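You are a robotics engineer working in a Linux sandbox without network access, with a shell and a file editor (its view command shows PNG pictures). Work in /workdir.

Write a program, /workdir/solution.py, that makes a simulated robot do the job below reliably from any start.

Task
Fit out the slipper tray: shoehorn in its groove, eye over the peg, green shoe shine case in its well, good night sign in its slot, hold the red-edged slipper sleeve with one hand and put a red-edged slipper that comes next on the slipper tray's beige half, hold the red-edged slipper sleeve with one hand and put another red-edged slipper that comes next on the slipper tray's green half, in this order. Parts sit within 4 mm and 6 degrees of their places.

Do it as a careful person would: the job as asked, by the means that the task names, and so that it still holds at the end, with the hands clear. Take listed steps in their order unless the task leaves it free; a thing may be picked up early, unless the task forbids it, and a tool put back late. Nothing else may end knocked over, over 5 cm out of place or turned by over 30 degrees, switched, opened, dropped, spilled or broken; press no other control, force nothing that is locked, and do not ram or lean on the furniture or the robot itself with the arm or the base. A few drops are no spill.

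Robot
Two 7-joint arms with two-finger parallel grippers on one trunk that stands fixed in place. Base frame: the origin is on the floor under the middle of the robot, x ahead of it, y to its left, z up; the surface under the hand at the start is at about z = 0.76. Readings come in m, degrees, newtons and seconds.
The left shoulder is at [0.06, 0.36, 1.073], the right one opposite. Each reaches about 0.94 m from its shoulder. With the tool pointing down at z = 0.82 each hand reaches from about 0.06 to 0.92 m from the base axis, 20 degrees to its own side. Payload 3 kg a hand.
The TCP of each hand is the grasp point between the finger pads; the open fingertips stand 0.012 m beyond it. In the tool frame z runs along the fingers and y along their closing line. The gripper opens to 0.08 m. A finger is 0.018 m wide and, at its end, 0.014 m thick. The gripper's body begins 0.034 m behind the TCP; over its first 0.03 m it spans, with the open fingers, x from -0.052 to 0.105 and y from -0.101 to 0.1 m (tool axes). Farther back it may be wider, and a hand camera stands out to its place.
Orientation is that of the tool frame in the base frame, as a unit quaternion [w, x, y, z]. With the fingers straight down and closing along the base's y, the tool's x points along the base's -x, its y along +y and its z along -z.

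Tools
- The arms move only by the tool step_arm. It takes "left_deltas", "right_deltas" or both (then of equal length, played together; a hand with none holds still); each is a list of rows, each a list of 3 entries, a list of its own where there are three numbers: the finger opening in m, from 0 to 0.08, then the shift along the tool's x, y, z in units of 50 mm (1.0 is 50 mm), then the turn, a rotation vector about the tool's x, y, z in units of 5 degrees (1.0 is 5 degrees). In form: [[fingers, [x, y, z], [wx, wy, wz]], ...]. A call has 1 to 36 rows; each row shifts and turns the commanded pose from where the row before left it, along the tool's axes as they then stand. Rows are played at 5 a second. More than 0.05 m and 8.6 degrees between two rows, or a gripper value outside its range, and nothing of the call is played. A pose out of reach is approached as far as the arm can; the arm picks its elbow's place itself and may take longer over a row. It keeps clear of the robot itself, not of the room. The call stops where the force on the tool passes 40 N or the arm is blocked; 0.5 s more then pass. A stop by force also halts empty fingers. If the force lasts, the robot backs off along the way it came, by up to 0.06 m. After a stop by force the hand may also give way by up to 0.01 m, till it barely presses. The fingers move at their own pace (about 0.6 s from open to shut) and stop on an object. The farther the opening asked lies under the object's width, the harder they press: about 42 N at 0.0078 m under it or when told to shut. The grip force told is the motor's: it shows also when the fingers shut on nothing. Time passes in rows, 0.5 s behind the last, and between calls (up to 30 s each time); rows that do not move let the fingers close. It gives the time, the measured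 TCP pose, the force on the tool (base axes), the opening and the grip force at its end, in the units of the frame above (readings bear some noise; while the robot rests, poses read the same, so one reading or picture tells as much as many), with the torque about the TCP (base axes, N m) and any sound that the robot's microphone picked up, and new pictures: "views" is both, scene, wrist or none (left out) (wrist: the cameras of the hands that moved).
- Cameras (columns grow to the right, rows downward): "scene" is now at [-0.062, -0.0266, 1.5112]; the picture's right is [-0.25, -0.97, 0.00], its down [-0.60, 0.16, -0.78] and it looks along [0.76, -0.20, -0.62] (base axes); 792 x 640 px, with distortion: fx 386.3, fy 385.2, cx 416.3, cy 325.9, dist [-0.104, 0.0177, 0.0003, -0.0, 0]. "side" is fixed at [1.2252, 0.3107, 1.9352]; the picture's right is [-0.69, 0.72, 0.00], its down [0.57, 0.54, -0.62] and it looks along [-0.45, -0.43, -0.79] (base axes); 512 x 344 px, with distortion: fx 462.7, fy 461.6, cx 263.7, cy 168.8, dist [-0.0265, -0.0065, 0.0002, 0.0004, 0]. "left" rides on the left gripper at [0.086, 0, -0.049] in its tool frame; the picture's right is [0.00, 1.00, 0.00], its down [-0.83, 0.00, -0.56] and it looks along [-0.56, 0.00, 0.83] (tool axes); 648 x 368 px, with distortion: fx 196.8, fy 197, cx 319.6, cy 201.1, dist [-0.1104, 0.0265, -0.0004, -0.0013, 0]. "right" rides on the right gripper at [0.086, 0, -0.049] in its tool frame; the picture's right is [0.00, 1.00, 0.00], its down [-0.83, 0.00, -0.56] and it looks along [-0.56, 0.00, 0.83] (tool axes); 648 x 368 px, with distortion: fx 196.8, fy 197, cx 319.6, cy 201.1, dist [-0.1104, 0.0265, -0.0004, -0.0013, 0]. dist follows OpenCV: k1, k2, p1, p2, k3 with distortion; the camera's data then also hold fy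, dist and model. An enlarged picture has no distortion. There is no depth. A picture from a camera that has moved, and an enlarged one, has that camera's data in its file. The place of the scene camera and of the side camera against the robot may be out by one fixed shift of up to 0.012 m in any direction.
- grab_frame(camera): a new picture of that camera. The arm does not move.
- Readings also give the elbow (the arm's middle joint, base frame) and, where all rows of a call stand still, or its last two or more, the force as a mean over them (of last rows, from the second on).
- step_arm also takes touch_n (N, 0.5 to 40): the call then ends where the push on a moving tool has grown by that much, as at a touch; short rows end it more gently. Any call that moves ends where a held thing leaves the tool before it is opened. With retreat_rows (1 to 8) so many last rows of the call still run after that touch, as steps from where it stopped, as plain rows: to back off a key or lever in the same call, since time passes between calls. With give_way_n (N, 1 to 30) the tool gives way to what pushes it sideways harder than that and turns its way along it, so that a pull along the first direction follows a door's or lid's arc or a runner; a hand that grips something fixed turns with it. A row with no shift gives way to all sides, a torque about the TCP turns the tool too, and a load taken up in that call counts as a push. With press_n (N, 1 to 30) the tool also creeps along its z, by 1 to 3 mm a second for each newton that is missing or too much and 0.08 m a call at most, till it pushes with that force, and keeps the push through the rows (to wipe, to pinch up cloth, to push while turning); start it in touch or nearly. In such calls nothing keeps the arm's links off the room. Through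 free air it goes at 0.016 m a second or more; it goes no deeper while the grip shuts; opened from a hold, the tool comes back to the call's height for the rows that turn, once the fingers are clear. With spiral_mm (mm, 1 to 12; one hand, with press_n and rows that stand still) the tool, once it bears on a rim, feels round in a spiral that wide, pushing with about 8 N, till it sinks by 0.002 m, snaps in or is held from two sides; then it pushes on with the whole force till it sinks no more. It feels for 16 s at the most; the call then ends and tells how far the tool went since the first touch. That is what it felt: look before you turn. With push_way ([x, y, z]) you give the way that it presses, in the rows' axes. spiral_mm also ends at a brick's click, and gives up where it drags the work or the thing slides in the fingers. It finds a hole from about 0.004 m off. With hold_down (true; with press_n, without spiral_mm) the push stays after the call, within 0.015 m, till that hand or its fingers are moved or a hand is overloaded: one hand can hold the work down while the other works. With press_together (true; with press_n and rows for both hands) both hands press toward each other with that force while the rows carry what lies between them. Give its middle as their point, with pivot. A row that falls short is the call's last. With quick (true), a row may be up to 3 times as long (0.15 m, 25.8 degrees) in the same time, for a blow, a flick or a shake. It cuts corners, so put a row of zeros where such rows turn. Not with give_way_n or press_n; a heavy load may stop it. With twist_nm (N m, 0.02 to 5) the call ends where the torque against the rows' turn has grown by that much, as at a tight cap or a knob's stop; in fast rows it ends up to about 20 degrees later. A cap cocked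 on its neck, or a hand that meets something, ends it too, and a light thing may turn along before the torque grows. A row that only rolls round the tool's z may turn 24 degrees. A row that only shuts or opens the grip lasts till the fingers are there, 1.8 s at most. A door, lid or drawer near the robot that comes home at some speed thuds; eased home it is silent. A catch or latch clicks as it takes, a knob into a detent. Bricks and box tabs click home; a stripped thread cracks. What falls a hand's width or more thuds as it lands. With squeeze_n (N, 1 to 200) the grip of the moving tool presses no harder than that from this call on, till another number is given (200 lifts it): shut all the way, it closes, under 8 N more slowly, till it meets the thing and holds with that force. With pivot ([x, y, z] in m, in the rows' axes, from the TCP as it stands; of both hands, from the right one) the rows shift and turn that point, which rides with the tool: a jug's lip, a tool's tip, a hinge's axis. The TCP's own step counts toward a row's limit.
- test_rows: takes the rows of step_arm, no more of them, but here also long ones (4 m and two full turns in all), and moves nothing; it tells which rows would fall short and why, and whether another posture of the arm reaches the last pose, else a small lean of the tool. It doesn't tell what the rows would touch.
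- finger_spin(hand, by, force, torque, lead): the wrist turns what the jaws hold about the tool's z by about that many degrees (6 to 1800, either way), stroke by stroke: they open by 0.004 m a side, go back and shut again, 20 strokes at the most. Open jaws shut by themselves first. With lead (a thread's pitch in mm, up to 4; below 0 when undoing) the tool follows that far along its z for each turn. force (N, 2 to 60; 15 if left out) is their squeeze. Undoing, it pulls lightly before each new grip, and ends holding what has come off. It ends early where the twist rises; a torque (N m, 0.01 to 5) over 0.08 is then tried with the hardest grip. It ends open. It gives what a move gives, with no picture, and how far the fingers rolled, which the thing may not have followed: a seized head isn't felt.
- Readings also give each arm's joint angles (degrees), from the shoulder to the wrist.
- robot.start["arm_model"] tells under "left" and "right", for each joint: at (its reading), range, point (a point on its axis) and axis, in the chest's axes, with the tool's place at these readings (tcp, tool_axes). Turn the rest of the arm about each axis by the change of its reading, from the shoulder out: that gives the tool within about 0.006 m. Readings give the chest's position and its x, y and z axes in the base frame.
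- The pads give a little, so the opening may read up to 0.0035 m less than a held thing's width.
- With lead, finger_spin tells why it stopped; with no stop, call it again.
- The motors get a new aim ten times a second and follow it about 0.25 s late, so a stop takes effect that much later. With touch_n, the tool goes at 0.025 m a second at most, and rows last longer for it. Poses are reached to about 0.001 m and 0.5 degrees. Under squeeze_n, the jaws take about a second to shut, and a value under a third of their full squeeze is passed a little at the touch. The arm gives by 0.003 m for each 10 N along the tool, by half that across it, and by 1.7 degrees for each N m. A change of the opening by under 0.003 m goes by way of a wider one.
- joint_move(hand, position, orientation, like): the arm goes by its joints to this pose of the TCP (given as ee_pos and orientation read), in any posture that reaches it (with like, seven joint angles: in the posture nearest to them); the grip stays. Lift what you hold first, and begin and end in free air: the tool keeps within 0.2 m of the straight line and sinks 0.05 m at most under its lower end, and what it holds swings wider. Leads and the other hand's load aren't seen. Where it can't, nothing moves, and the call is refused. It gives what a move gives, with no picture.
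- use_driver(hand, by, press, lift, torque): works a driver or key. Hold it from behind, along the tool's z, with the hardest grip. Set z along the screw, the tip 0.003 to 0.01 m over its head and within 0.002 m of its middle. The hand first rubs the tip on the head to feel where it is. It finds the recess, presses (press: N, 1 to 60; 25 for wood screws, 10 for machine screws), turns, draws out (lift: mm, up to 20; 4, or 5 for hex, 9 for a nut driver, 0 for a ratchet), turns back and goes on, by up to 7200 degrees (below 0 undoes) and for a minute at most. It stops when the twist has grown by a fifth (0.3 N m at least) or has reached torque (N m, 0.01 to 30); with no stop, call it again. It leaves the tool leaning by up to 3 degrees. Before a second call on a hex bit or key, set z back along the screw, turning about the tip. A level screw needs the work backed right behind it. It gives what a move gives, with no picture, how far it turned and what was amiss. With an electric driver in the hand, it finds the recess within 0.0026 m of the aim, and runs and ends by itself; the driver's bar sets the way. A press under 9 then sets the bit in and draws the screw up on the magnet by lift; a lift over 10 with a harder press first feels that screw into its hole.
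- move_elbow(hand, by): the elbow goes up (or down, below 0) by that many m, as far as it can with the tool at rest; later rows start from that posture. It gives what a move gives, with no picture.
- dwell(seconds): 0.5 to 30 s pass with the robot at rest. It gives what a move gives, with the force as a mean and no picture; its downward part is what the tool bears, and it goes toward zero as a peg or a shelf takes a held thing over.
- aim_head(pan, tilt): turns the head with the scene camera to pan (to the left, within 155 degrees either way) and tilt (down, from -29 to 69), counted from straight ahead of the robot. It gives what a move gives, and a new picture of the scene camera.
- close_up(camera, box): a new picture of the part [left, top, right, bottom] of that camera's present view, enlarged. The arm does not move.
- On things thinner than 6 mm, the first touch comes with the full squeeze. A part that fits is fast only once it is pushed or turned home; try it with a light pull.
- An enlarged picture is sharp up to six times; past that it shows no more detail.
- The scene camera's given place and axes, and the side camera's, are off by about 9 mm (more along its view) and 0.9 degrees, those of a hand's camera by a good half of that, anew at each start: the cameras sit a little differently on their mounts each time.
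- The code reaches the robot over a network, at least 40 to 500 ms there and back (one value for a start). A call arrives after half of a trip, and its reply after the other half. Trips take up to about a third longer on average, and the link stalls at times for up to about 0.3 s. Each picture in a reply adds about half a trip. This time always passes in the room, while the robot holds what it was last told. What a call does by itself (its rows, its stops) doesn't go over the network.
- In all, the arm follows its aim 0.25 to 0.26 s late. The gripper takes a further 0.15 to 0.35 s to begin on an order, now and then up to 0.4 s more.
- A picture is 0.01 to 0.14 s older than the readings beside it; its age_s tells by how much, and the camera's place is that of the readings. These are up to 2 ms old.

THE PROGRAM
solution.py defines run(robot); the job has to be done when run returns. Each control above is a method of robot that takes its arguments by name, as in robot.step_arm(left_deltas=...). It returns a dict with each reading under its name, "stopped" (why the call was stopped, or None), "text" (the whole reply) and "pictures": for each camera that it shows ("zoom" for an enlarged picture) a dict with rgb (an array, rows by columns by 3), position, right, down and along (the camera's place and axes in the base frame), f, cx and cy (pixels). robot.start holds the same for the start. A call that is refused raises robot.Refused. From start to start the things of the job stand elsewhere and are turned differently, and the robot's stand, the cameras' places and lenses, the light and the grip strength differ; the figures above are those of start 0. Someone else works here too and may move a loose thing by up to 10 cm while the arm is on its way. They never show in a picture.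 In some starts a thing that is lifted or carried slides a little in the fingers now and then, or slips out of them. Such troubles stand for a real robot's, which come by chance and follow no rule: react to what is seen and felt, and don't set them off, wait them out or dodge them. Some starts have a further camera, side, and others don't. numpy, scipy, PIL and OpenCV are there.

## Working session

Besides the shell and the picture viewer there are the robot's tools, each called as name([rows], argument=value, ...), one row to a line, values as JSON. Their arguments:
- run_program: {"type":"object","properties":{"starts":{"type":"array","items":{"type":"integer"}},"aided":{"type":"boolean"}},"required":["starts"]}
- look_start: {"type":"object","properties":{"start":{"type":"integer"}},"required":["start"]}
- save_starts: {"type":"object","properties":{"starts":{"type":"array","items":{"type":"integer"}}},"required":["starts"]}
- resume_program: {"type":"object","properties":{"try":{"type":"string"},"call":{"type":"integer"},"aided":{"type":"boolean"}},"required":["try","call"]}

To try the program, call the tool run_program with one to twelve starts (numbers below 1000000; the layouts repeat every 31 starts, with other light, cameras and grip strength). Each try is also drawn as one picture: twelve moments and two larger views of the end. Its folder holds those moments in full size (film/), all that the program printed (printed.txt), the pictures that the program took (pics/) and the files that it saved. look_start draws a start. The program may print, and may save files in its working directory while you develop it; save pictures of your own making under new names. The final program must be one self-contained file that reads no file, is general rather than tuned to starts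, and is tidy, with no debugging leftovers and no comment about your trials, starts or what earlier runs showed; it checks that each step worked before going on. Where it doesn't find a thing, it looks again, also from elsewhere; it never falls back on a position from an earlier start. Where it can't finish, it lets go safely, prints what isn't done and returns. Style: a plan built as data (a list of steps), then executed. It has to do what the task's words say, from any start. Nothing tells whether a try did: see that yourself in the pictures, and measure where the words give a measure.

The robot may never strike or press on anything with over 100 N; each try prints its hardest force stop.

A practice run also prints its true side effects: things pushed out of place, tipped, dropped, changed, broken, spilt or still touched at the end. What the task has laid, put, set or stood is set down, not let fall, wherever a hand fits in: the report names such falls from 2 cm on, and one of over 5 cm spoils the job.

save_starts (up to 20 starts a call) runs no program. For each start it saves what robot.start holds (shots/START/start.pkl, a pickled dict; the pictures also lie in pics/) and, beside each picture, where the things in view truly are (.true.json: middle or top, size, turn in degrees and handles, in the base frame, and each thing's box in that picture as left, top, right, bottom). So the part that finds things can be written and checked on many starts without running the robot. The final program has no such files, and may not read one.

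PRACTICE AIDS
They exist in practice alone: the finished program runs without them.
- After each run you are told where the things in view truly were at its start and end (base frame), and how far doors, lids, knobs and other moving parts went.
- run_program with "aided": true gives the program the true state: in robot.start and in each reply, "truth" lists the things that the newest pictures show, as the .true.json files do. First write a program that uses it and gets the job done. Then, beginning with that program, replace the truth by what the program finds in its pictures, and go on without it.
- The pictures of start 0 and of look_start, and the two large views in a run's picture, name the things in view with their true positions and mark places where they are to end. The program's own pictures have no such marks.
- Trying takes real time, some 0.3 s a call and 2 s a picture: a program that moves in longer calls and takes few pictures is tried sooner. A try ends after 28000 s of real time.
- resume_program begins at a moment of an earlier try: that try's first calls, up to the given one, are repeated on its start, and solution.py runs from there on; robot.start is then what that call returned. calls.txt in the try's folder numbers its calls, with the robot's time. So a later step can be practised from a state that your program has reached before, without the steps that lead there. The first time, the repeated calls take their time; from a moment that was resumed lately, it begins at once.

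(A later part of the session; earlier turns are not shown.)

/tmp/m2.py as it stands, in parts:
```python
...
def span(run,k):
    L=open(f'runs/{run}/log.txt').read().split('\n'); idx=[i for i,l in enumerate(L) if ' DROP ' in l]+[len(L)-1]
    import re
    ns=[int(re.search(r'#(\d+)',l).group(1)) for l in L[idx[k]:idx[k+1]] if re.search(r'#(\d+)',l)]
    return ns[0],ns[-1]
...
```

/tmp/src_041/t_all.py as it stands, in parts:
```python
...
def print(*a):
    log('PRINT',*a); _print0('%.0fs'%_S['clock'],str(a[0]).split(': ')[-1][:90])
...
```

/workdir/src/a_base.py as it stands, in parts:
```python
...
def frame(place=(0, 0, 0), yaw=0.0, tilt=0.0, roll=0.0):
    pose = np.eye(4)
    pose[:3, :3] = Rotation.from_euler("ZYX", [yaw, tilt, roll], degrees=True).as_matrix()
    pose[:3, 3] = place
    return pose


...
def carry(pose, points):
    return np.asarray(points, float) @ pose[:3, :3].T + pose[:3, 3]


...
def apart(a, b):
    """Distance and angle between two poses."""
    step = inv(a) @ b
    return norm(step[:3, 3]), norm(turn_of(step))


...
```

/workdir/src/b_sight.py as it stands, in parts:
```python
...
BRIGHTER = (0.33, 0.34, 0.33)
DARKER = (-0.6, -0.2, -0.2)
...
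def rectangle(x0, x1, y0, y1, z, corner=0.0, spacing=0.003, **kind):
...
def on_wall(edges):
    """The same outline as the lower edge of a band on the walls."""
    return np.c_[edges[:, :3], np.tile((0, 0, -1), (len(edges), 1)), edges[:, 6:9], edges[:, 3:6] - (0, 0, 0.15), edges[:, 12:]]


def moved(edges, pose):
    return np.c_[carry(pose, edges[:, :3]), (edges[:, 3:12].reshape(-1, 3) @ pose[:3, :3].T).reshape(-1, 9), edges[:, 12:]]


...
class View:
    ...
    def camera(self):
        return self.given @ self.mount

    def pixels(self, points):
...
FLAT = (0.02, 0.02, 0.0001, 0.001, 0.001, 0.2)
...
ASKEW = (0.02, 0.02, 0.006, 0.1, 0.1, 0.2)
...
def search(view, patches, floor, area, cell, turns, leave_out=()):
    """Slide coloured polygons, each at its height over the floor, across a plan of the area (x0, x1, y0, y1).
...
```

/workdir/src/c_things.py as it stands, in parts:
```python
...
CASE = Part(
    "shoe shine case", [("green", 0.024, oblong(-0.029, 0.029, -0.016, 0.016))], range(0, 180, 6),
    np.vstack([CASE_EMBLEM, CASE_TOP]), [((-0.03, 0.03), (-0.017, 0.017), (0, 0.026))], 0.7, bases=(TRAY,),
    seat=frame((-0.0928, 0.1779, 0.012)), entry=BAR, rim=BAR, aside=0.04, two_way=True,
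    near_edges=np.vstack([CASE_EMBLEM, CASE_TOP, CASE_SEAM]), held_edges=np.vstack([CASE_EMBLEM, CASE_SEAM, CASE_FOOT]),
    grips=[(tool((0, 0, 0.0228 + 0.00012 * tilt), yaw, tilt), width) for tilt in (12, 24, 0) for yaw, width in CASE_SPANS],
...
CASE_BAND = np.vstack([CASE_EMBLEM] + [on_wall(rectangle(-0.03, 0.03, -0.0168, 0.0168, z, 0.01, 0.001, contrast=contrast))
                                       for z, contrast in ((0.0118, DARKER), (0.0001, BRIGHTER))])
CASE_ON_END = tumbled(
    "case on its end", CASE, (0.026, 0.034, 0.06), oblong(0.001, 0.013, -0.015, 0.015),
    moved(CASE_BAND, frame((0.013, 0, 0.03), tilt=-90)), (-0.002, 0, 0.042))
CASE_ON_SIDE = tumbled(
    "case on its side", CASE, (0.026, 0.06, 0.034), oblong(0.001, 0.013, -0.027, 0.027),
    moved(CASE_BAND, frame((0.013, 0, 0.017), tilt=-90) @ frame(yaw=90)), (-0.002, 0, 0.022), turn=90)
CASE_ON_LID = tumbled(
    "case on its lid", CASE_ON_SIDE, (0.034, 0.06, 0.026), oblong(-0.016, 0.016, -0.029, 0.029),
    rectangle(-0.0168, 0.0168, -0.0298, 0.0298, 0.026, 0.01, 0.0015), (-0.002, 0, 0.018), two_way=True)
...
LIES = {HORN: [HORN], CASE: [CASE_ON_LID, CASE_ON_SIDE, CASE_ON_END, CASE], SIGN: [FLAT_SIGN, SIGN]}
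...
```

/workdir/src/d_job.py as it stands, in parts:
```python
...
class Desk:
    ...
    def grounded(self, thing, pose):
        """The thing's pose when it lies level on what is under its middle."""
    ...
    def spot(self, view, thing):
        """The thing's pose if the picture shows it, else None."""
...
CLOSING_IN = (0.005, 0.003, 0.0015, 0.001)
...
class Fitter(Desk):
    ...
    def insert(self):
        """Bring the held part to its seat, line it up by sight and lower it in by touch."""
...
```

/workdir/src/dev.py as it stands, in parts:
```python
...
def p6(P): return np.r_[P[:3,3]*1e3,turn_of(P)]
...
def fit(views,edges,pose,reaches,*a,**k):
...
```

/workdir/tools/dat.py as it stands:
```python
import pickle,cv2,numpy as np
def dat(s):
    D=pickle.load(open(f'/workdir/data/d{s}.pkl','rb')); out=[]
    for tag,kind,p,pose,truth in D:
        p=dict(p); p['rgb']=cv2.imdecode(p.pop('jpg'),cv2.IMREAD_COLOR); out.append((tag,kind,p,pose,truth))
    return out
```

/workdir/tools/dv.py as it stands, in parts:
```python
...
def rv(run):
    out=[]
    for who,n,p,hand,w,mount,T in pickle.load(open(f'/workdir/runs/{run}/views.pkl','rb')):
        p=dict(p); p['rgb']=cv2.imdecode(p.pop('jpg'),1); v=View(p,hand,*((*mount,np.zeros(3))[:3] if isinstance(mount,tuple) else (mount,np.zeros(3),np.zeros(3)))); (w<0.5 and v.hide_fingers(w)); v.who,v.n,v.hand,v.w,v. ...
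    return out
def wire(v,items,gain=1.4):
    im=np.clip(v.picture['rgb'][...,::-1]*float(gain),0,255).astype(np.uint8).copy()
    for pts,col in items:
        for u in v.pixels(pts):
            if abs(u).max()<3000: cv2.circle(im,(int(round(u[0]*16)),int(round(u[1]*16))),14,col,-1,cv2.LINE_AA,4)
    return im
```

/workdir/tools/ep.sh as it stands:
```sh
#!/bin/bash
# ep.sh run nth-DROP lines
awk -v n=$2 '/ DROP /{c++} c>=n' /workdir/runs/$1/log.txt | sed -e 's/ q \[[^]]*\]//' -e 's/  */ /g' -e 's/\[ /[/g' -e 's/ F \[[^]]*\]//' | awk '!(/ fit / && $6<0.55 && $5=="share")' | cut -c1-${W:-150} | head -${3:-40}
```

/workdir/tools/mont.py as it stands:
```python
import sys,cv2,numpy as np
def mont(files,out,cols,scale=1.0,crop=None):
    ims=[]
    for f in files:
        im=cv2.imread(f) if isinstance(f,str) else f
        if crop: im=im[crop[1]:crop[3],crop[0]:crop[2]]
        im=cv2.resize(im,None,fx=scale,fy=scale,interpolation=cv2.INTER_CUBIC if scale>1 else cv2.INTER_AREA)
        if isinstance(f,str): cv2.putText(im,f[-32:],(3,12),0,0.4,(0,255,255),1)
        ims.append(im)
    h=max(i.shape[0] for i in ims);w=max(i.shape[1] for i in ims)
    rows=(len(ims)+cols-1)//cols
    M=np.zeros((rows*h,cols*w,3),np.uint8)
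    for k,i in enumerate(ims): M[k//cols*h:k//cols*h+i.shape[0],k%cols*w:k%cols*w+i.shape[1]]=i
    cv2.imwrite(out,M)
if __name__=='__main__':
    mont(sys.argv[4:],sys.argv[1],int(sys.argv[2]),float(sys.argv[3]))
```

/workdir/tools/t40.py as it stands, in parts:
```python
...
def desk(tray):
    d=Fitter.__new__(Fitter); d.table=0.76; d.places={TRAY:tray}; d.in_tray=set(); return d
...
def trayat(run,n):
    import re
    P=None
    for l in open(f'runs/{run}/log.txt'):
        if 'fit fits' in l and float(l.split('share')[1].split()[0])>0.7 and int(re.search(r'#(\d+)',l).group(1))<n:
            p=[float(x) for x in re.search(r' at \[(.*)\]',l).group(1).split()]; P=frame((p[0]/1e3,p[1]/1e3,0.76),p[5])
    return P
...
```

```bash
cd /workdir; W=170 tools/ep.sh 042_start105 2 400 | grep -v "fit " | sed -n '1,4p;14,34p'; echo; W=170 tools/ep.sh 042_start108 3 400 | grep -v "fit .*share 0.[0-6]" | sed -n '4,34p'
```

```text
 80.6 DROP shoe shine case [670.9 -184.9 870.5 12.4 12. 0. ] part [670.7 -184.9 845.9 0. 0.1 12.5]
 80.6 TRUE {'name': 'shoe shine case', 'centre': [0.559, -0.316, 0.777], 'yaw': -86.0, 'tilt': 90, 'foot_top_z': [0.76, 0.794]}
 80.6 PRINT put the shoe shine case in its well: dropped
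 81.7 #60 move<_drop_move<regroup r 1 [670.6 -185.4 870.3 12.6 11.8 0.1] w80.0/0.1 g0/17 
 116.6 spot good night sign None
 116.6 PRINT put the shoe shine case in its well: there is no way to grip the case on its side
 119.0 #89 move<_drop_move<regroup r 1 [550.5 -68.5 1011.1 0.1 21.9 0. ] w80.0/0.1 g0/17 
 119.8 #90 move<_drop_move<travel r 1 [551.2 -69.7 1011.1 0.1 21.9 0. ] w80.0/0.1 g0/17 
 119.8 spot good night sign None
 122.2 #92 move<_drop_move<travel r 1 [551.1 -69.6 1011.1 0.1 21.9 0. ] w80.0/0.1 g0/17 
 122.2 spot good night sign None
 124.6 #94 move<_drop_move<travel r 1 [550.2 -68.5 1011. 0.1 21.9 0. ] w80.0/0.1 g0/17 
 124.6 spot good night sign None
 124.6 PRINT put the shoe shine case in its well: there is no way to grip the case on its side
 126.8 #96 move<_drop_move<regroup r 1 [550.3 -68.5 1011. 0.1 21.9 0. ] w80.0/0.1 g0/17 
 127.7 #97 move<_drop_move<travel r 1 [550.9 -69.2 1011.2 -0.2 22.1 0.1] w80.0/0.1 g0/17 
 127.7 spot good night sign None
 130.1 #99 move<_drop_move<travel r 1 [550.8 -69.2 1011.2 -0.2 22.1 0.1] w80.0/0.1 g0/16 
 130.1 spot good night sign None
 132.4 #101 move<_drop_move<travel r 1 [550.8 -69.2 1011.2 -0.2 22.1 0.1] w80.0/0.1 g0/16 
 132.4 spot good night sign None
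 132.4 PRINT put the shoe shine case in its well: there is no way to grip the case on its side
 134.7 #103 move<_drop_move<regroup r 1 [550.8 -69.2 1011.2 -0.2 22.1 0.1] w80.0/0.1 g0/17 
 135.5 #104 move<_drop_move<travel r 1 [551.2 -68.1 1011.3 -0.2 22.1 0.1] w80.0/0.1 g0/17 
 135.5 spot good night sign None

 209.5 #130 move<_drop_move<regroup r 1 [845.4 -140.3 850.2 184.2 39.8 -0. ] w80.2/0.0 g0/16 
 213.0 #131 move<_drop_move<travel r 13 [761.6 -98.2 853.8 90. 25. 0.2] w80.2/0.0 g0/17 
 213.0 fit glimpses #132 share 0.99 change [-0.1 -1.3 -1.6 -0. -0.1 -1.8] at [872.3 -139.7 764.2 -0.1 0. -175.8]
 213.0 fit rummage #134 share 0.96 change [-0. -0.1 -0. 0.1 0.1 -0.1] at [872.3 -139.6 764.1 0.1 -0.1 -175.9]
 219.4 #135 move<_drop_move<travel r 11 [720.7 -177.6 1010.2 -0.2 21.9 -0. ] w80.2/0.0 g0/16 
 222.0 #137 move<_drop_move<travel r 1 [720.7 -177.8 1010.6 -0. 21.9 -0.1] w80.2/0.0 g0/16 
 224.5 #139 move<_drop_move<travel r 1 [720.7 -177.8 1010.6 -0. 21.9 -0.1] w80.2/0.0 g0/17 
 224.5 PRINT put the good night sign in its slot: there is no way to grip the fallen sign
 226.1 #141 move<_drop_move<regroup r 1 [720.7 -177.8 1010.6 -0. 21.9 -0.1] w80.2/0.0 g0/16 
 227.2 #142 move<_drop_move<travel r 1 [720.6 -178.9 1010.7 -0. 21.9 -0.1] w80.2/0.0 g0/16 
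 229.8 #144 move<_drop_move<travel r 1 [721.5 -178.6 1010.5 -0. 21.9 -0.1] w80.2/0.0 g0/17 
 232.3 #146 move<_drop_move<travel r 1 [721.6 -178.6 1010.7 -0. 21.9 -0.1] w80.2/0.0 g0/16 
 232.3 PRINT put the good night sign in its slot: there is no way to grip the fallen sign
 233.9 #148 move<_drop_move<regroup r 1 [721.6 -178.6 1010.7 -0. 21.9 -0.1] w80.2/0.0 g0/16 
 235.0 #149 move<_drop_move<travel r 1 [720.7 -178.7 1011. -0. 21.9 -0.1] w80.2/0.0 g0/16 
 237.6 #151 move<_drop_move<travel r 1 [720.6 -178.7 1010.8 -0. 21.9 -0.1] w80.2/0.0 g0/16 
 240.3 #153 move<_drop_move<travel r 1 [720.6 -177.5 1010.3 0.1 22. 0.4] w80.2/0.0 g0/17 
 240.3 PRINT put the good night sign in its slot: there is no way to grip the fallen sign
 242.0 #155 move<_drop_move<regroup r 1 [720.7 -177.6 1010.4 0.2 22. 0.4] w80.2/0.0 g0/16 
 243.1 #156 move<_drop_move<travel r 1 [721. -178.6 1010.5 -0. 21.9 -0.1] w80.2/0.0 g0/17 
 245.7 #158 move<_drop_move<travel r 1 [721.1 -178.5 1010.6 -0. 21.9 -0.1] w80.2/0.0 g0/17 
 248.3 #160 move<_drop_move<travel r 1 [721.1 -178.5 1010.6 -0. 21.9 -0.1] w80.2/0.0 g0/16 
 248.3 PRINT put the good night sign in its slot: there is no way to grip the fallen sign
 249.9 #162 move<_drop_move<regroup r 1 [721.2 -178.5 1010.6 -0. 21.9 -0.1] w80.2/0.0 g0/16 
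 251.1 #163 move<_drop_move<travel r 1 [722.1 -179.3 1011.7 -0.1 21.9 -0.1] w80.2/0.0 g0/17 
 253.7 #165 move<_drop_move<travel r 1 [721.4 -178.9 1010.7 0. 22. 0.2] w80.2/0.0 g0/17 
 256.4 #167 move<_drop_move<travel r 1 [721.5 -179.2 1010.4 0.2 22. 0.4] w80.2/0.0 g0/17 
 256.4 PRINT put the good night sign in its slot: there is no way to grip the fallen sign
 256.4 TRUE {'name': 'good night sign', 'centre': [0.872, -0.14, 0.767], 'yaw': -86.0, 'tilt': 90, 'foot_top_z': [0.765, 0.77]}
 257.9 #169 move<_drop_move<regroup r 1 [721.5 -179.2 1010.4 0.2 22. 0.4] w80.2/0.0 g0/17 
```

```bash
cd /workdir && cat tools/t39.py | head -20; python3 tools/t39.py 2>&1 | tail -40 | cut -c1-200
```

```text
import re,glob,sys,numpy as np
tot=0;ev=0;holds=0
for run in sorted(glob.glob('runs/0[234]*_*')):
    try: L=open(run+'/log.txt').read().split('\n')
    except: continue
    t0=None;step=''; had=False; n=0
    if not any('grip<pick' in l for l in L): continue
    tot+=1
    for i,l in enumerate(L):
        if '== ' in l: step=l.split('== ')[1][:28]
        if 'grip<pick' in l or 'grip<pinch_heel' in l: t0=float(l.split()[0]); holds+=1; n+=1
        if ('PRINT' in l and ('held thing left' in l or 'slipped out' in l)) and t0 and 'left arm' not in l:
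            prev=[x for x in L[:i] if ' #' in x and ' r ' in x][-1]
            print(run[5:],step[8:],'hold',n,'dt %.1f'%(float(l.split()[0])-t0),re.sub(' +',' ',prev.split('#')[1])[:75]); had=True
    ev+=had
print(tot,ev,holds)
027_start18  sleeve and put a sl hold 4 dt 4.3 114 move<draw_out<lay_slipper r 9 [ 586. -142.5 853. 88.4 -0.3 0.2] F [0.1,
031_start31 shoehorn in its groo hold 1 dt 8.5 36 move<travel<insert r 36 [ 780.8 -165.5 830.9 129.6 24.6 0.2] F [0.3, 0.1
031_start44  sleeve and put a sl hold 5 dt 21.8 133 move<_spread<lay_slipper r 10 [ 851.4 -481.6 822. 88.7 4.4 -1. ] F [-0.
031_start49 shoehorn in its groo hold 1 dt 2.6 36 move<travel<insert r 14 [ 559.4 -128.8 795.2 99.6 25.3 -0. ] F [0.2, -0.
031_start59  sleeve and put a sl hold 4 dt 20.6 156 move<_spread<lay_slipper r 10 [ 837. -346.9 839.5 88.1 6.2 0.2] F [-0.3
032_start47  sleeve and put a sl hold 7 dt 14.2 223 move<lead<_bth r 21 [ 698.5 -261.6 948.5 88.6 20. 0.4] F [1.1, 0.4, -1.
033_start11 shoehorn in its groo hold 2 dt 4.1 54 move<_drop_move<travel r 11 [ 705.9 -244.5 830.3 190.6 24.4 0.1] F [0.6,
033_start11 shoehorn in its groo hold 3 dt 4.3 76 move<_drop_move<travel r 13 [ 670.9 -271.4 830.3 190.1 24.5 -0. ] F [0.9
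034_start16 good night sign in i hold 3 dt 3.4 68 move<_drop_move<travel r 14 [ 802.2 -216.2 839.7 127.7 40.1 0.7] F [-0.8
037_start67 shoe shine case in i hold 3 dt 4.8 78 move<travel<lay_down r 15 [ 829.5 -250.8 842.4 179.6 -0.4 -7.2] F [1.1, 
040_start100 shoehorn in its groo hold 1 dt 2.4 42 move<travel<insert r 36 [524.5 -64.1 833.2 -95.7 25.4 0.2] F [0.1, -0.4,
040_start102 shoehorn in its groo hold 1 dt 2.4 46 move<travel<insert r 32 [ 499.3 -275. 815.6 -57. 24.8 0.1] F [0.4, 1.3, 
040_start67 shoehorn in its groo hold 2 dt 3.5 47 move<travel<insert r 14 [789. -72.9 823.8 143.7 25.1 0.4] F [0.6, -0.9, 
040_start67 shoe shine case in i hold 4 dt 4.4 82 move<travel<lay_down r 15 [ 795.2 -211.2 870.6 168.8 -0.5 -6.4] F [1.5, 
040_start68 shoehorn in its groo hold 2 dt 2.3 51 move<travel<insert r 15 [ 721.2 -189.2 801.8 89.1 25. 0.1] F [-0.1, -0.2
040_start68 shoehorn in its groo hold 3 dt 4.8 65 move<travel<insert r 15 [828.4 -12.9 823.2 172.1 24.7 0.3] F [-0.2, 0.2,
041_start106 shoehorn in its groo hold 3 dt 10.0 76 move<_drop_move<shift_over r 5 [ 836.7 -147.6 825.1 179.6 24.8 0.1] F [-
041_start106 good night sign in i hold 6 dt 48.4 265 move<_drop_move<shift_over r 5 [ 916.7 -327.5 849.2 179.2 41.5 -2. ] F 
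041_start111 good night sign in i hold 6 dt 3.1 149 move<_drop_move<travel r 6 [ 924.4 -276.1 838.1 178.4 39.9 -0.3] F [-0.
041_start112 shoehorn in its groo hold 2 dt 3.5 65 move<_drop_move<travel r 11 [815.2 -1.5 824. 165.8 24.8 0.2] F [0.1, -1.
042_start111 good night sign in i hold 6 dt 2.9 138 move<_drop_move<travel r 18 [ 737.9 -204.7 797.3 168.9 -19.9 -0. ] F [0
042_start111 good night sign in i hold 7 dt 3.9 154 move<_drop_move<travel r 18 [ 733.8 -233.6 850.8 151. -0.3 -0.2] F [-1.
98 17 470
```

```bash
cd /workdir && cat tools/dv.py tools/t41.py; grep -n "fit rummage" runs/042_start10[5679]/log.txt | awk '$7>0.6' | sed -e 's/change \[[^]]*\]//' -e 's/  */ /g' | cut -c1-140 | head -50
```

```text
import sys; sys.path.insert(0,'/workdir/tools')
import glob,os,time
for f in ['a_base','b_sight','c_things']:
    if os.path.exists(f'/workdir/src/{f}.py'): exec(compile(open(f'/workdir/src/{f}.py').read(),f,'exec'))
from dat import dat
from mont import mont
np.set_printoptions(suppress=True,precision=2,linewidth=200)
SS=(6,7,9,10,11,16,21,25,26,30)
def views(s,mount=np.eye(4)):
    out=[]
    for d in dat(s):
        v=View(d[2],d[3],mount,np.zeros(3)); v.hide_fingers(0.08); v.tag=d[0]; v.kind=d[1]; v.truth={t['name']:t for t in d[4]} if d[4] else out[-1].truth; v.hand=d[3]; out.append(v)
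    return out
def drawv(v,items,gain=1.0,scale=1):
    im=np.clip(v.picture['rgb'][...,::-1]*float(gain),0,255).astype(np.uint8).copy(); im[v.clear==0]//=2
    im=cv2.resize(im,None,fx=scale,fy=scale,interpolation=cv2.INTER_CUBIC)
    for E,pose in items:
        sg=v.edges(E,pose,0.0008); m=abs(v.misses(sg,pose))
        if not len(m): continue
        for u,k in zip((v.pixels(carry(pose,sg[0]))+0.5)*scale-0.5,m):
            cv2.circle(im,(int(round(u[0]*16)),int(round(u[1]*16))),14,(0,255,255) if k<2.5 else (0,0,255),-1,cv2.LINE_AA,4)
    return im
def p6(P): return np.r_[P[:3,3]*1e3,turn_of(P)]
import pickle
def rv(run):
    out=[]
    for who,n,p,hand,w,mount,T in pickle.load(open(f'/workdir/runs/{run}/views.pkl','rb')):
        p=dict(p); p['rgb']=cv2.imdecode(p.pop('jpg'),1); v=View(p,hand,*((*mount,np.zeros(3))[:3] if isinstance(mount,tuple) else (mount,np.zeros(3),np.zeros(3)))); (w<0.5 and v.hide_fingers(w)); v.who,v.n,v.hand,v.w,v.truth=who,n,hand,w,T; v.zoom='dist' not in p; out.append(v)
    return out
def wire(v,items,gain=1.4):
    im=np.clip(v.picture['rgb'][...,::-1]*float(gain),0,255).astype(np.uint8).copy()
    for pts,col in items:
        for u in v.pixels(pts):
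            if abs(u).max()<3000: cv2.circle(im,(int(round(u[0]*16)),int(round(u[1]*16))),14,col,-1,cv2.LINE_AA,4)
    return im
import sys; sys.path.insert(0,'/workdir/tools')
from t40 import *
def colour(view,part,pose):
    out=[]
    for c,level,corners in part.patches:
        if c=='wood' and part is SIGN: continue
        tones,clear=view.sample(view.pixels(carry(pose,box(*np.linspace(corners[0],corners[2],7)[1:-1].T,(min(level,part.height),))))[None]); out.append(likeness(tones,c)[0].mean())
    return out
for run,k,xy in CASES[:5]:
    n0,n1=span(run,k); V=[v for v in rv(run) if n0<=v.n<=n1 and v.who=='rummage']; d=desk(trayat(run,n0)); print('==',run,k,xy); seen=[]
    for i,v in enumerate(V):
        if v.zoom or any(norm(v.camera[:3,3]-c)<0.02 for c in seen): continue
        seen.append(v.camera[:3,3]); c=v.camera; spot=frame(c[:3,3]+c[:3,2]*(0.7655-c[2,3])/c[2,2]); area = np.repeat(spot[:2, 3], 2) + (-0.17, 0.17, -0.17, 0.17); o=[]
        for part in LIES[1][:3]:
            for rank,(sc,g) in enumerate(search(v,part.patches[-1:],0.764,area,part.cell,part.turns)[:12]):
                p,s=fit([v], part.near_edges, d.grounded(part, g), (0.008, 0.004, 0.002), ASKEW, 0.0003, fewest=55)
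                true=norm((p@part.middle)[:2,3]*1e3-xy)<12
                if s>0.72 or true: o.append((s,'%s%.2f/%.2f/%.2f r%d %s'%('*'*int(true),s,sc,colour(v,part,p)[0],rank,part.name[-4:])))
        print('  #%d'%v.n,' | '.join(t for _,t in sorted(o,reverse=True)[:6]))
runs/042_start105/log.txt:83: 64.7 fit rummage #46 share 1.00 at [ 894.3 -146.1 772.2 0.2 -0. -0.1]
runs/042_start105/log.txt:112: 91.7 fit rummage #70 share 0.75 at [ 697.6 -141.2 782.9 -0.5 -3.5 89. ]
runs/042_start105/log.txt:113: 91.7 fit rummage #72 share 0.75 at [ 697.6 -141.1 783. 3.6 -0.5 -90.9]
runs/042_start105/log.txt:118: 98.8 fit rummage #76 share 0.69 at [ 563.3 -328.8 713.9 -1.6 -1.6 -47.7]
runs/042_start105/log.txt:119: 98.8 fit rummage #78 share 0.67 at [ 557.9 -308.6 769.4 39.7 -12.2 125.7]
runs/042_start105/log.txt:125: 105.4 fit rummage #82 share 0.90 at [559.2 -68.9 766.3 16.1 15.4 -89.2]
runs/042_start105/log.txt:216: 185.5 fit rummage #137 share 0.99 at [ 634. -226.8 763.7 18.6 -0.1 178.2]
runs/042_start105/log.txt:236: 208.8 fit rummage #155 share 1.00 at [ 787.8 -269.3 764.1 -0.4 -0.1 179.2]
runs/042_start106/log.txt:49: 56.6 fit rummage #44 share 0.87 at [ 683.3 -273. 785.8 -1. -0.3 28.6]
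runs/042_start106/log.txt:93: 101.1 fit rummage #83 share 0.92 at [558.4 -68.2 764. 17.2 17.1 -88.9]
runs/042_start106/log.txt:153: 161.4 fit rummage #135 share 1.00 at [ 798.7 -284. 763.7 -0.3 0.3 98.1]
runs/042_start107/log.txt:65: 62.2 fit rummage #39 share 1.00 at [776.3 -66.8 778.8 -1. -0. -69.2]
runs/042_start107/log.txt:117: 115.9 fit rummage #81 share 0.97 at [606.6 19.7 766. 3.8 -13.6 40.2]
runs/042_start107/log.txt:140: 138.8 fit rummage #93 share 0.99 at [606.7 19.6 766.6 3.9 -14. 40.2]
runs/042_start107/log.txt:163: 161.2 fit rummage #105 share 0.97 at [606.4 19.7 766.7 4.1 -13.8 40.3]
runs/042_start107/log.txt:187: 185.2 fit rummage #117 share 0.99 at [606.5 19.9 766.1 4. -13.6 40.2]
runs/042_start107/log.txt:210: 209.2 fit rummage #129 share 0.99 at [606.3 19.7 767.4 4.3 -13.9 40.3]
runs/042_start107/log.txt:249: 255.7 fit rummage #155 share 1.00 at [ 910.4 -173.7 772.5 -26. -0.8 177.4]
runs/042_start109/log.txt:65: 68.6 fit rummage #52 share 1.00 at [792.2 -36.2 765.4 -0.1 1.8 8.4]
runs/042_start109/log.txt:112: 135.1 fit rummage #99 share 1.00 at [ 677.9 -124.5 722.6 0.5 2.7 13.3]
runs/042_start109/log.txt:178: 198.5 fit rummage #133 share 0.86 at [ 720.4 -219.8 765.4 6.9 -5.9 89.2]
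runs/042_start109/log.txt:237: 297.4 fit rummage #197 share 1.00 at [727.1 -71. 764.7 0.2 2.2 -1.7]
```

```bash
cd /workdir && cat tools/t40.py | head -30; cat > tools/t42.py <<'E'
import sys; sys.path.insert(0,'/workdir/tools')
from dv import *
ims=[]
for run,ns in (('042_start105',(75,76,78,82)),('042_start106',(82,83)),('042_start107',(80,81)),('042_start109',(98,99))):
    V=[v for v in rv(run) if v.who=='rummage']
    print(run,[(v.n,int(v.zoom)) for v in V])
E
python3 tools/t42.py
```

```text
import sys; sys.path.insert(0,'/workdir/tools')
from near import *
exec(open('src/d_job.py').read())
def desk(tray):
    d=Fitter.__new__(Fitter); d.table=0.76; d.places={TRAY:tray}; d.in_tray=set(); return d
def sight(self,view,lies,spot):
    area = np.repeat(spot[:2, 3], 2) + (-0.17, 0.17, -0.17, 0.17); out=[]
    for part in lies:
        guesses = [pose for _, pose in search(view, part.patches[-1:], self.table+0.004, area, part.cell, part.turns)[:10]]
        if part is SIGN: guesses+=[p@HALF_TURN for p in guesses]
        if part is CASE:
            guesses += [pose @ frame(yaw=turn) for pose in scan(view, CASE_EMBLEM, spot, (0.09, 0.1), cell=0.0015) for turn in range(0, 180, 15)]
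        fits = [fit([view], part.near_edges, self.grounded(part, guess), (0.008, 0.004, 0.002), ASKEW, 0.0003, fewest=55) for guess in guesses]
        out+=[(s,p,part) for s,p in distinct([(share, pose) for pose, share in fits if share > 0.6], 0.006, 6)[:2]]
    return sorted(out,key=lambda o:-o[0])
def trayat(run,n):
    import re
    P=None
    for l in open(f'runs/{run}/log.txt'):
        if 'fit fits' in l and float(l.split('share')[1].split()[0])>0.7 and int(re.search(r'#(\d+)',l).group(1))<n:
            p=[float(x) for x in re.search(r' at \[(.*)\]',l).group(1).split()]; P=frame((p[0]/1e3,p[1]/1e3,0.76),p[5])
    return P
CASES=[('041_start105',1,(565,-281)),('041_start106',1,(709,-248)),('041_start110',1,(708,43)),('041_start109',1,(687,7)),('041_start108',1,(672,-61)),('041_start107',2,(889,-172)),('041_start108',2,(846,-141)),('041_start109',2,(790,-141)),('041_start110',2,(786,-170)),('041_start112',2,(646,-77))]
if __name__=='__main__':
  for run,k,xy in [CASES[int(a)] for a in sys.argv[1:]] or CASES:
    n0,n1=span(run,k); V=[v for v in rv(run) if n0<=v.n<=n1 and v.who=='rummage']; d=desk(trayat(run,n0)); print('==',run,k,xy); seen=[]
    for i,v in enumerate(V):
        if v.zoom or any(norm(v.camera[:3,3]-c)<0.02 for c in seen): continue
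        seen.append(v.camera[:3,3]); c=v.camera; spot=frame(c[:3,3]+c[:3,2]*(0.7655-c[2,3])/c[2,2]); t=time.time()
        o=sight(d,v,LIES[k],spot)
042_start105 [(44, 0), (46, 0), (46, 1), (62, 0), (64, 0), (64, 1), (66, 0), (66, 1), (68, 0), (70, 0), (70, 1), (72, 0), (72, 1), (74, 0), (76, 0), (76, 1), (78, 0), (78, 1), (80, 0), (82, 0), (82, 1), (127, 0), (129, 0), (131, 0), (133, 0), (135, 0), (137, 0), (137, 1), (153, 0), (155, 0), (155, 1)]
042_start106 [(40, 0), (42, 0), (44, 0), (44, 1), (77, 0), (79, 0), (81, 0), (81, 1), (83, 0), (83, 1), (133, 0), (135, 0), (135, 1)]
042_start107 [(37, 0), (39, 0), (39, 1), (79, 0), (81, 0), (81, 1), (91, 0), (93, 0), (93, 1), (103, 0), (105, 0), (105, 1), (115, 0), (117, 0), (117, 1), (127, 0), (129, 0), (129, 1), (153, 0), (155, 0), (155, 1)]
042_start109 [(50, 0), (52, 0), (52, 1), (97, 0), (99, 0), (99, 1), (131, 0), (133, 0), (133, 1), (195, 0), (197, 0), (197, 1)]
```

```bash
cd /workdir && cat > tools/t42.py <<'E'
import sys; sys.path.insert(0,'/workdir/tools')
from dv import *
ims=[]
for run,ns in (('042_start105',((74,0),(78,1),(82,1))),('042_start106',((77,0),(81,0),(83,0))),('042_start107',((81,1),)),('042_start109',((99,1),(133,1)))):
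    V={(v.n,int(v.zoom)):v for v in rv(run) if v.who=='rummage'}
    for k in ns: ims.append(cv2.resize(wire(V[k],[],1.2),(520,295)))
cv2.imwrite('/tmp/m.png',np.vstack([np.hstack(ims[i:i+3]) for i in (0,3,6)]))
E
python3 tools/t42.py
```

```text
(no output)
```

View /tmp/m.png

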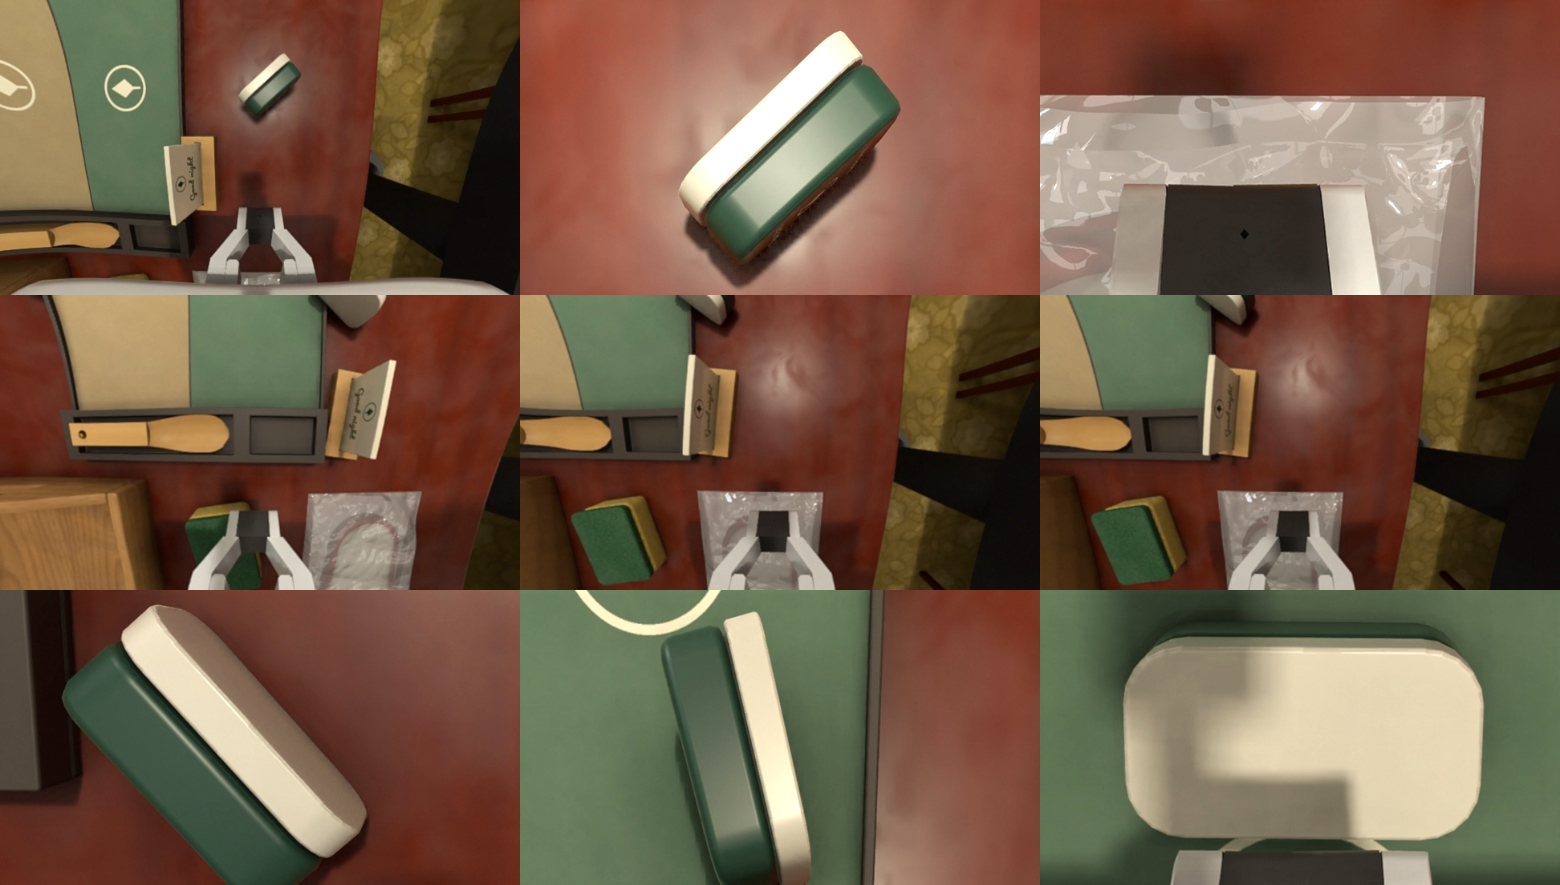

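```bash
cd /workdir && cat > tools/t43.py <<'E'
import sys; sys.path.insert(0,'/workdir/tools')
from t40 import *
def one(run,ns,xy,both):
    print('==',run,xy,both)
    for v in rv(run):
        if v.who!='rummage' or v.zoom or not ns[0]<=v.n<=ns[1]: continue
        if 'c' in locals() and norm(c[:3,3]-v.camera[:3,3])<0.02: continue
        d=desk(trayat(run,ns[0])); c=v.camera; spot=frame(c[:3,3]+c[:3,2]*(0.7655-c[2,3])/c[2,2]); area = np.repeat(spot[:2, 3], 2) + (-0.17, 0.17, -0.17, 0.17); o=[]
        for part in LIES[CASE][:3]:
            pat=part.patches[-1:]
            if both and part is not CASE_ON_LID: pat=pat+[('green',pat[0][1],pat[0][2]*(-1,1))]
            for rank,(sc,g) in enumerate(search(v,pat,0.764,area,part.cell,part.turns)[:10]):
              for h in (0,1)[:1+(part is not CASE_ON_LID)]:
                G=d.grounded(part, g@frame((0.014*h,0,0),180*h))
                p,s=fit([v], part.near_edges, G, (0.008, 0.004, 0.002), ASKEW, 0.0003, fewest=55)
                true=norm((p@part.middle)[:2,3]*1e3-xy)<10; dz,an=apart(p,d.grounded(part,p))
                if s>0.7 and (true or dz<0.008 and an<10): o.append((s,'%s%.2f r%d%s %s %.0f/%.0f'%('*'*int(true),s,rank,'h'*h,part.name[-4:],dz*1e3,an)))
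        print('  #%d'%v.n,' | '.join(t for _,t in sorted(o,reverse=True)[:6]))
for both in (0,1):
    one('042_start105',(62,82),(559,-316),both); one('042_start107',(79,81),(619,24),both); one('042_start109',(97,99),(694,-102),both)
E
python3 tools/t43.py
```

```text
== 042_start105 (559, -316) 0
  #62 *0.81 r1 side 9/16 | *0.81 r0h side 12/13
  #68 0.83 r3  lid 5/7 | 0.83 r2  lid 5/7
  #74 *0.79 r0 side 6/32 | *0.78 r1 side 33/2 | *0.77 r1h side 8/33 | *0.74 r0h side 3/26
  #80 0.77 r5  lid 6/2 | 0.77 r4  lid 6/2 | 0.71 r6  lid 1/4 | 0.71 r8  lid 6/5 | 0.70 r7  lid 1/4
== 042_start107 (619, 24) 0
  #79 0.81 r0  lid 7/2 | 0.80 r1  lid 7/2 | 0.72 r9  lid 1/5 | 0.72 r8  lid 1/5
== 042_start109 (694, -102) 0
  #97 0.77 r9  lid 3/8 | 0.77 r8  lid 3/8
== 042_start105 (559, -316) 1
  #62 *0.81 r0 side 10/14 | *0.71 r6h side 10/18
  #68 0.83 r3  lid 5/7 | 0.83 r2  lid 5/7
  #74 *0.79 r0h side 14/35 | *0.77 r0 side 10/29
  #80 0.77 r5  lid 6/2 | 0.77 r4  lid 6/2 | 0.71 r6  lid 1/4 | 0.71 r8  lid 6/5 | 0.70 r7  lid 1/4
== 042_start107 (619, 24) 1
  #79 0.81 r0  lid 7/2 | 0.80 r1  lid 7/2 | 0.76 r6h  end 7/3 | 0.72 r9  lid 1/5 | 0.72 r8  lid 1/5
== 042_start109 (694, -102) 1
  #97 0.77 r9  lid 3/8 | 0.77 r8  lid 3/8 | *0.76 r0h  end 21/7
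```

```bash
cd /workdir && cat > tools/t44.py <<'E'
import sys; sys.path.insert(0,'/workdir/tools')
from t40 import *
ims=[]
for run,n,xy,z,yaws in (('042_start105',78,(559,-316),0.76,range(0,360,10)),('042_start107',81,(619,24),0.76,range(0,360,10)),('042_start109',99,(694,-102),0.7655,range(0,360,10))):
    v=[v for v in rv(run) if v.n==n and v.zoom][0]
    band=np.vstack([on_wall(rectangle(-0.03, 0.03, -0.0168, 0.0168, zz, 0.01, 0.001, contrast=c)) for zz, c in ((0.0098, DARKER), (0.0001, BRIGHTER))])
    E=moved(band, frame((0.013, 0, 0.017), tilt=-90) @ frame(yaw=90))
    best=max((fit([v],E,frame((xy[0]/1e3,xy[1]/1e3,z),y),CLOSING_IN,FLAT,fewest=55) for y in yaws),key=lambda r:r[1]); P=best[0]; print(run,p6(P),best[1])
    # rectified top plane
    x,y=np.meshgrid(np.arange(-0.02,0.02,0.0001),np.arange(-0.04,0.04,0.0001))
    px=v.pixels(carry(P,np.stack([x,y,0*x+0.034],-1))).astype(np.float32)
    im=cv2.remap(np.ascontiguousarray(v.picture['rgb'][...,::-1]),px,None,cv2.INTER_CUBIC)
    prof=im[300:500].mean((0,2)); print(np.round(prof[60:350:5]).astype(int))
    for k in range(0,400,50): im[0:20,k]=255
    ims.append(im)
cv2.imwrite('/tmp/m.png',np.hstack(ims))
E
python3 tools/t44.py
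```

```text
042_start105 [ 557.79 -317.24  759.98    0.      0.    -47.93] 0.5128205128205128
[ 44  38  48  45  56  68  95 155 154 155 155 155 156 156 156 156 156 157 157 157 157 157 157 157 157 157 157 157 158 116  75  72  46  53  36 123 179 248 250 250 250 250 250 250 250 249 249 249 249
 249 248 243 213 130 133 132 130 129]
042_start107 [ 618.37   23.79  759.97   -0.01   -0.   -139.4 ] 0.4696969696969697
[ 42  42  42  47  42  48  55  59  59  59  59  60  60  60  60  60  60  61  61  61  61  61  61  62  62  62  62  62  65 100 109  58  35  35  19  76 167 181 181 181 181 181 182 182 182 182 182 182 182
 182 181 199 164 101  96  94  92  92]
042_start109 [ 693.35 -100.51  765.46    0.01    0.   -166.69] 0.8888888888888888
[ 51  47  47  55  43  47  58  63  80  81  82  82  82  83  83  83  84  84  84  85  85  85  86  86  86  86  87  87  87  87  92  61  45  33  24  46  76 152 191 193 193 193 193 193 193 193 194 194 194
 194 194 194 194 157  77  67  67  69]
```

View /tmp/m.png

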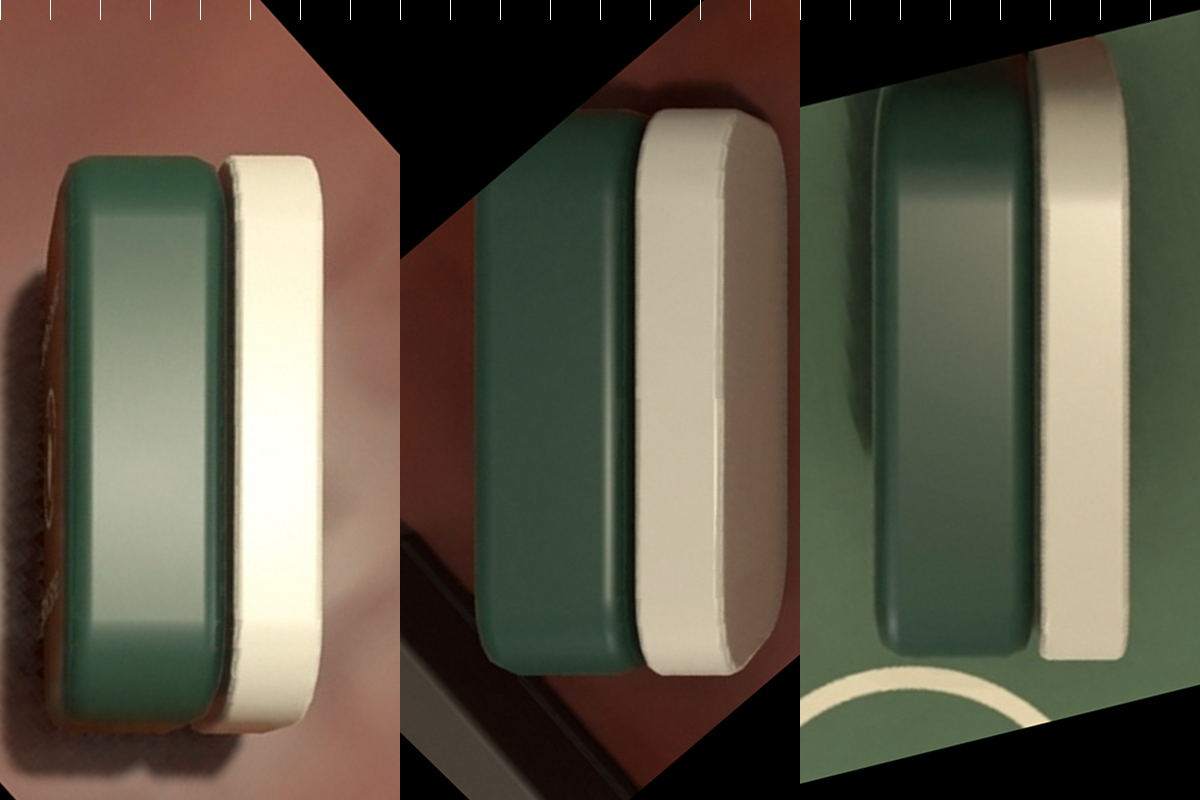

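```bash
cd /workdir && sed -i 's/for z, contrast in ((0.0118, DARKER), (0.0001, BRIGHTER))/for z, contrast in ((0.0089, DARKER), (0.0001, BRIGHTER))/; s/oblong(0.001, 0.013, -0.015, 0.015)/oblong(0.004, 0.013, -0.015, 0.015)/; s/oblong(0.001, 0.013, -0.027, 0.027)/oblong(0.004, 0.013, -0.028, 0.028)/' src/c_things.py && sed -i 's/g@frame((0.014\*h,0,0),180\*h)/g@frame((0.017*h,0,0),180*h)/' tools/t43.py && cat >> tools/t43.py <<'E'
    one('041_start106',span('041_start106',1),(709,-248),both)
E
python3 tools/t43.py | awk 'NF>1' | cut -c1-150
```

```text
== 042_start105 (559, -316) 0
  #62 0.80 r0 side 7/8 | 0.80 r1h side 8/9
  #68 0.83 r3  lid 5/7 | 0.83 r2  lid 5/7 | 0.78 r6  end 2/2 | 0.74 r6h  end 3/1 | 0.74 r1  end 2/2
  #74 *0.90 r1 side 3/5 | 0.87 r1h side 3/4 | *0.86 r2h side 3/3 | 0.85 r2 side 6/5
  #80 0.77 r5  lid 6/2 | 0.77 r4  lid 6/2 | 0.71 r6  lid 1/4 | 0.71 r8  lid 6/5 | 0.70 r7  lid 1/4
== 042_start107 (619, 24) 0
  #79 *1.00 r2  end 13/14 | *0.87 r1 side 4/8 | *0.86 r0h side 4/8 | 0.85 r0 side 5/1 | 0.81 r0  lid 7/2 | 0.80 r1h side 7/3
== 042_start109 (694, -102) 0
  #97 *0.98 r9h  end 12/14 | *0.78 r0h side 5/10 | 0.78 r0 side 5/9 | 0.77 r9  lid 3/8 | 0.77 r8  lid 3/8 | *0.76 r1 side 5/12
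== 041_start106 (709, -248) 0
  #138 0.98 r2h  end 0/3 | 0.96 r3  end 1/2 | *0.95 r2  end 2/0 | *0.94 r3h  end 2/1 | 0.80 r8  lid 1/7 | 0.79 r7  lid 1/7
  #140 *0.96 r0  end 0/2 | *0.96 r1h  end 0/2 | 0.92 r0h  end 2/5
  #142 0.81 r5  lid 1/1 | 0.81 r4  lid 1/2
  #144 0.74 r1  lid 1/1 | 0.74 r0  lid 1/1
  #159 0.98 r3  end 0/3 | 0.96 r0h  end 0/3 | *0.94 r3h  end 3/1 | *0.93 r0  end 3/1 | 0.82 r9  lid 1/8
  #161 *0.97 r1h  end 0/2 | *0.97 r0  end 0/2 | *0.96 r7  end 0/3 | 0.93 r0h  end 3/5 | 0.87 r7h  end 2/6 | 0.77 r9  end 3/9
  #163 0.80 r0  lid 0/1 | 0.79 r1  lid 0/1
  #165 0.72 r1  lid 1/2 | 0.72 r0  lid 1/2 | 0.71 r7  lid 5/7 | 0.71 r6  lid 5/7
  #180 0.99 r3  end 0/3 | 0.98 r0h  end 0/3 | *0.97 r3h  end 3/9 | *0.73 r0  end 7/11
  #182 *0.96 r7  end 0/2 | *0.96 r1h  end 0/2 | *0.95 r0  end 0/2 | 0.94 r0h  end 2/5
  #184 0.87 r1  lid 0/2 | 0.87 r0  lid 0/2
  #186 0.71 r1  lid 0/1 | 0.71 r0  lid 0/1
  #201 0.98 r2h  end 0/2 | 0.98 r3  end 1/2 | *0.96 r3h  end 2/8 | 0.73 r7  lid 0/7 | 0.73 r6  lid 0/7
  #203 *0.97 r0  end 0/2 | *0.96 r1h  end 0/2 | 0.93 r0h  end 3/5 | 0.71 r0  lid 2/6 | 0.70 r1  lid 2/6
  #205 0.87 r1  lid 0/1 | 0.85 r0  lid 0/1
  #207 0.74 r1  lid 1/1 | 0.74 r0  lid 1/1 | 0.74 r9  lid 1/5 | 0.74 r8  lid 0/5
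== 042_start105 (559, -316) 1
  #62 0.80 r5h side 8/9
  #68 0.83 r3  lid 5/7 | 0.83 r2  lid 5/7 | 0.77 r5h  end 2/3
  #74 *0.87 r0 side 3/5 | *0.86 r6h side 3/3 | 0.85 r6 side 6/5 | 0.84 r0h side 3/4 | 0.83 r2  end 1/4
  #80 0.77 r5  lid 6/2 | 0.77 r4  lid 6/2 | 0.71 r6  lid 1/4 | 0.71 r8  lid 6/5 | 0.70 r7  lid 1/4
== 042_start107 (619, 24) 1
  #79 *1.00 r0  end 15/14 | *0.95 r3  end 7/8 | *0.87 r0 side 4/8 | *0.86 r2h side 4/8 | 0.85 r2 side 5/1 | 0.81 r0  lid 7/2
== 042_start109 (694, -102) 1
  #97 0.92 r0 side 4/4 | *0.91 r9h side 6/4 | 0.90 r9 side 5/2 | *0.89 r0h side 6/2 | 0.77 r9  lid 3/8 | 0.77 r8  lid 3/8
== 041_start106 (709, -248) 1
  #138 0.96 r2  end 0/2 | 0.96 r0  end 1/2 | *0.94 r0h  end 2/1 | *0.90 r2h  end 2/1 | 0.80 r8  lid 1/7 | 0.79 r7  lid 1/7
  #140 *0.96 r0  end 0/2 | *0.96 r4h  end 0/2 | 0.92 r0h  end 2/5
  #142 0.81 r5  lid 1/1 | 0.81 r4  lid 1/2
  #144 0.74 r1  lid 1/1 | 0.74 r0  lid 1/1
  #159 0.98 r0  end 0/3 | *0.95 r2h  end 3/2 | *0.94 r0h  end 3/1 | 0.93 r2  end 1/1 | 0.82 r9  lid 1/8 | *0.82 r4h  end 5/1
  #161 *0.97 r4h  end 0/2 | *0.96 r2  end 1/2 | *0.95 r0  end 1/2 | 0.93 r0h  end 1/5 | 0.87 r2h  end 1/5 | 0.74 r0  lid 0/6
  #163 0.80 r0  lid 0/1 | 0.79 r1  lid 0/1 | 0.71 r2  end 7/8
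  #165 0.72 r1  lid 1/2 | 0.72 r0  lid 1/2 | 0.71 r7  lid 5/7 | 0.71 r6  lid 5/7
  #180 0.97 r0  end 0/3 | 0.96 r2  end 1/3 | *0.91 r2h  end 3/2 | *0.72 r8h  end 3/4 | *0.72 r4h  end 4/2 | *0.72 r0h  end 4/7
  #182 *0.96 r5h  end 0/2 | *0.95 r0  end 0/2 | 0.93 r0h  end 2/6 | 0.89 r2h  end 1/5
  #184 0.87 r1  lid 0/2 | 0.87 r0  lid 0/2
  #186 0.71 r1  lid 0/1 | 0.71 r0  lid 0/1
  #201 0.98 r2  end 0/2 | 0.98 r0  end 1/2 | *0.96 r0h  end 2/8 | *0.91 r2h  end 2/3 | *0.90 r4h  end 3/2 | 0.73 r7  lid 0/7
  #203 *0.97 r6h  end 0/2 | *0.96 r0  end 0/2 | 0.83 r6  end 3/6 | 0.71 r0  lid 2/6 | 0.70 r1  lid 2/6
  #205 0.87 r1  lid 0/1 | 0.85 r0  lid 0/1
  #207 0.74 r1  lid 1/1 | 0.74 r0  lid 1/1 | 0.74 r9  lid 1/5 | 0.74 r8  lid 0/5
```

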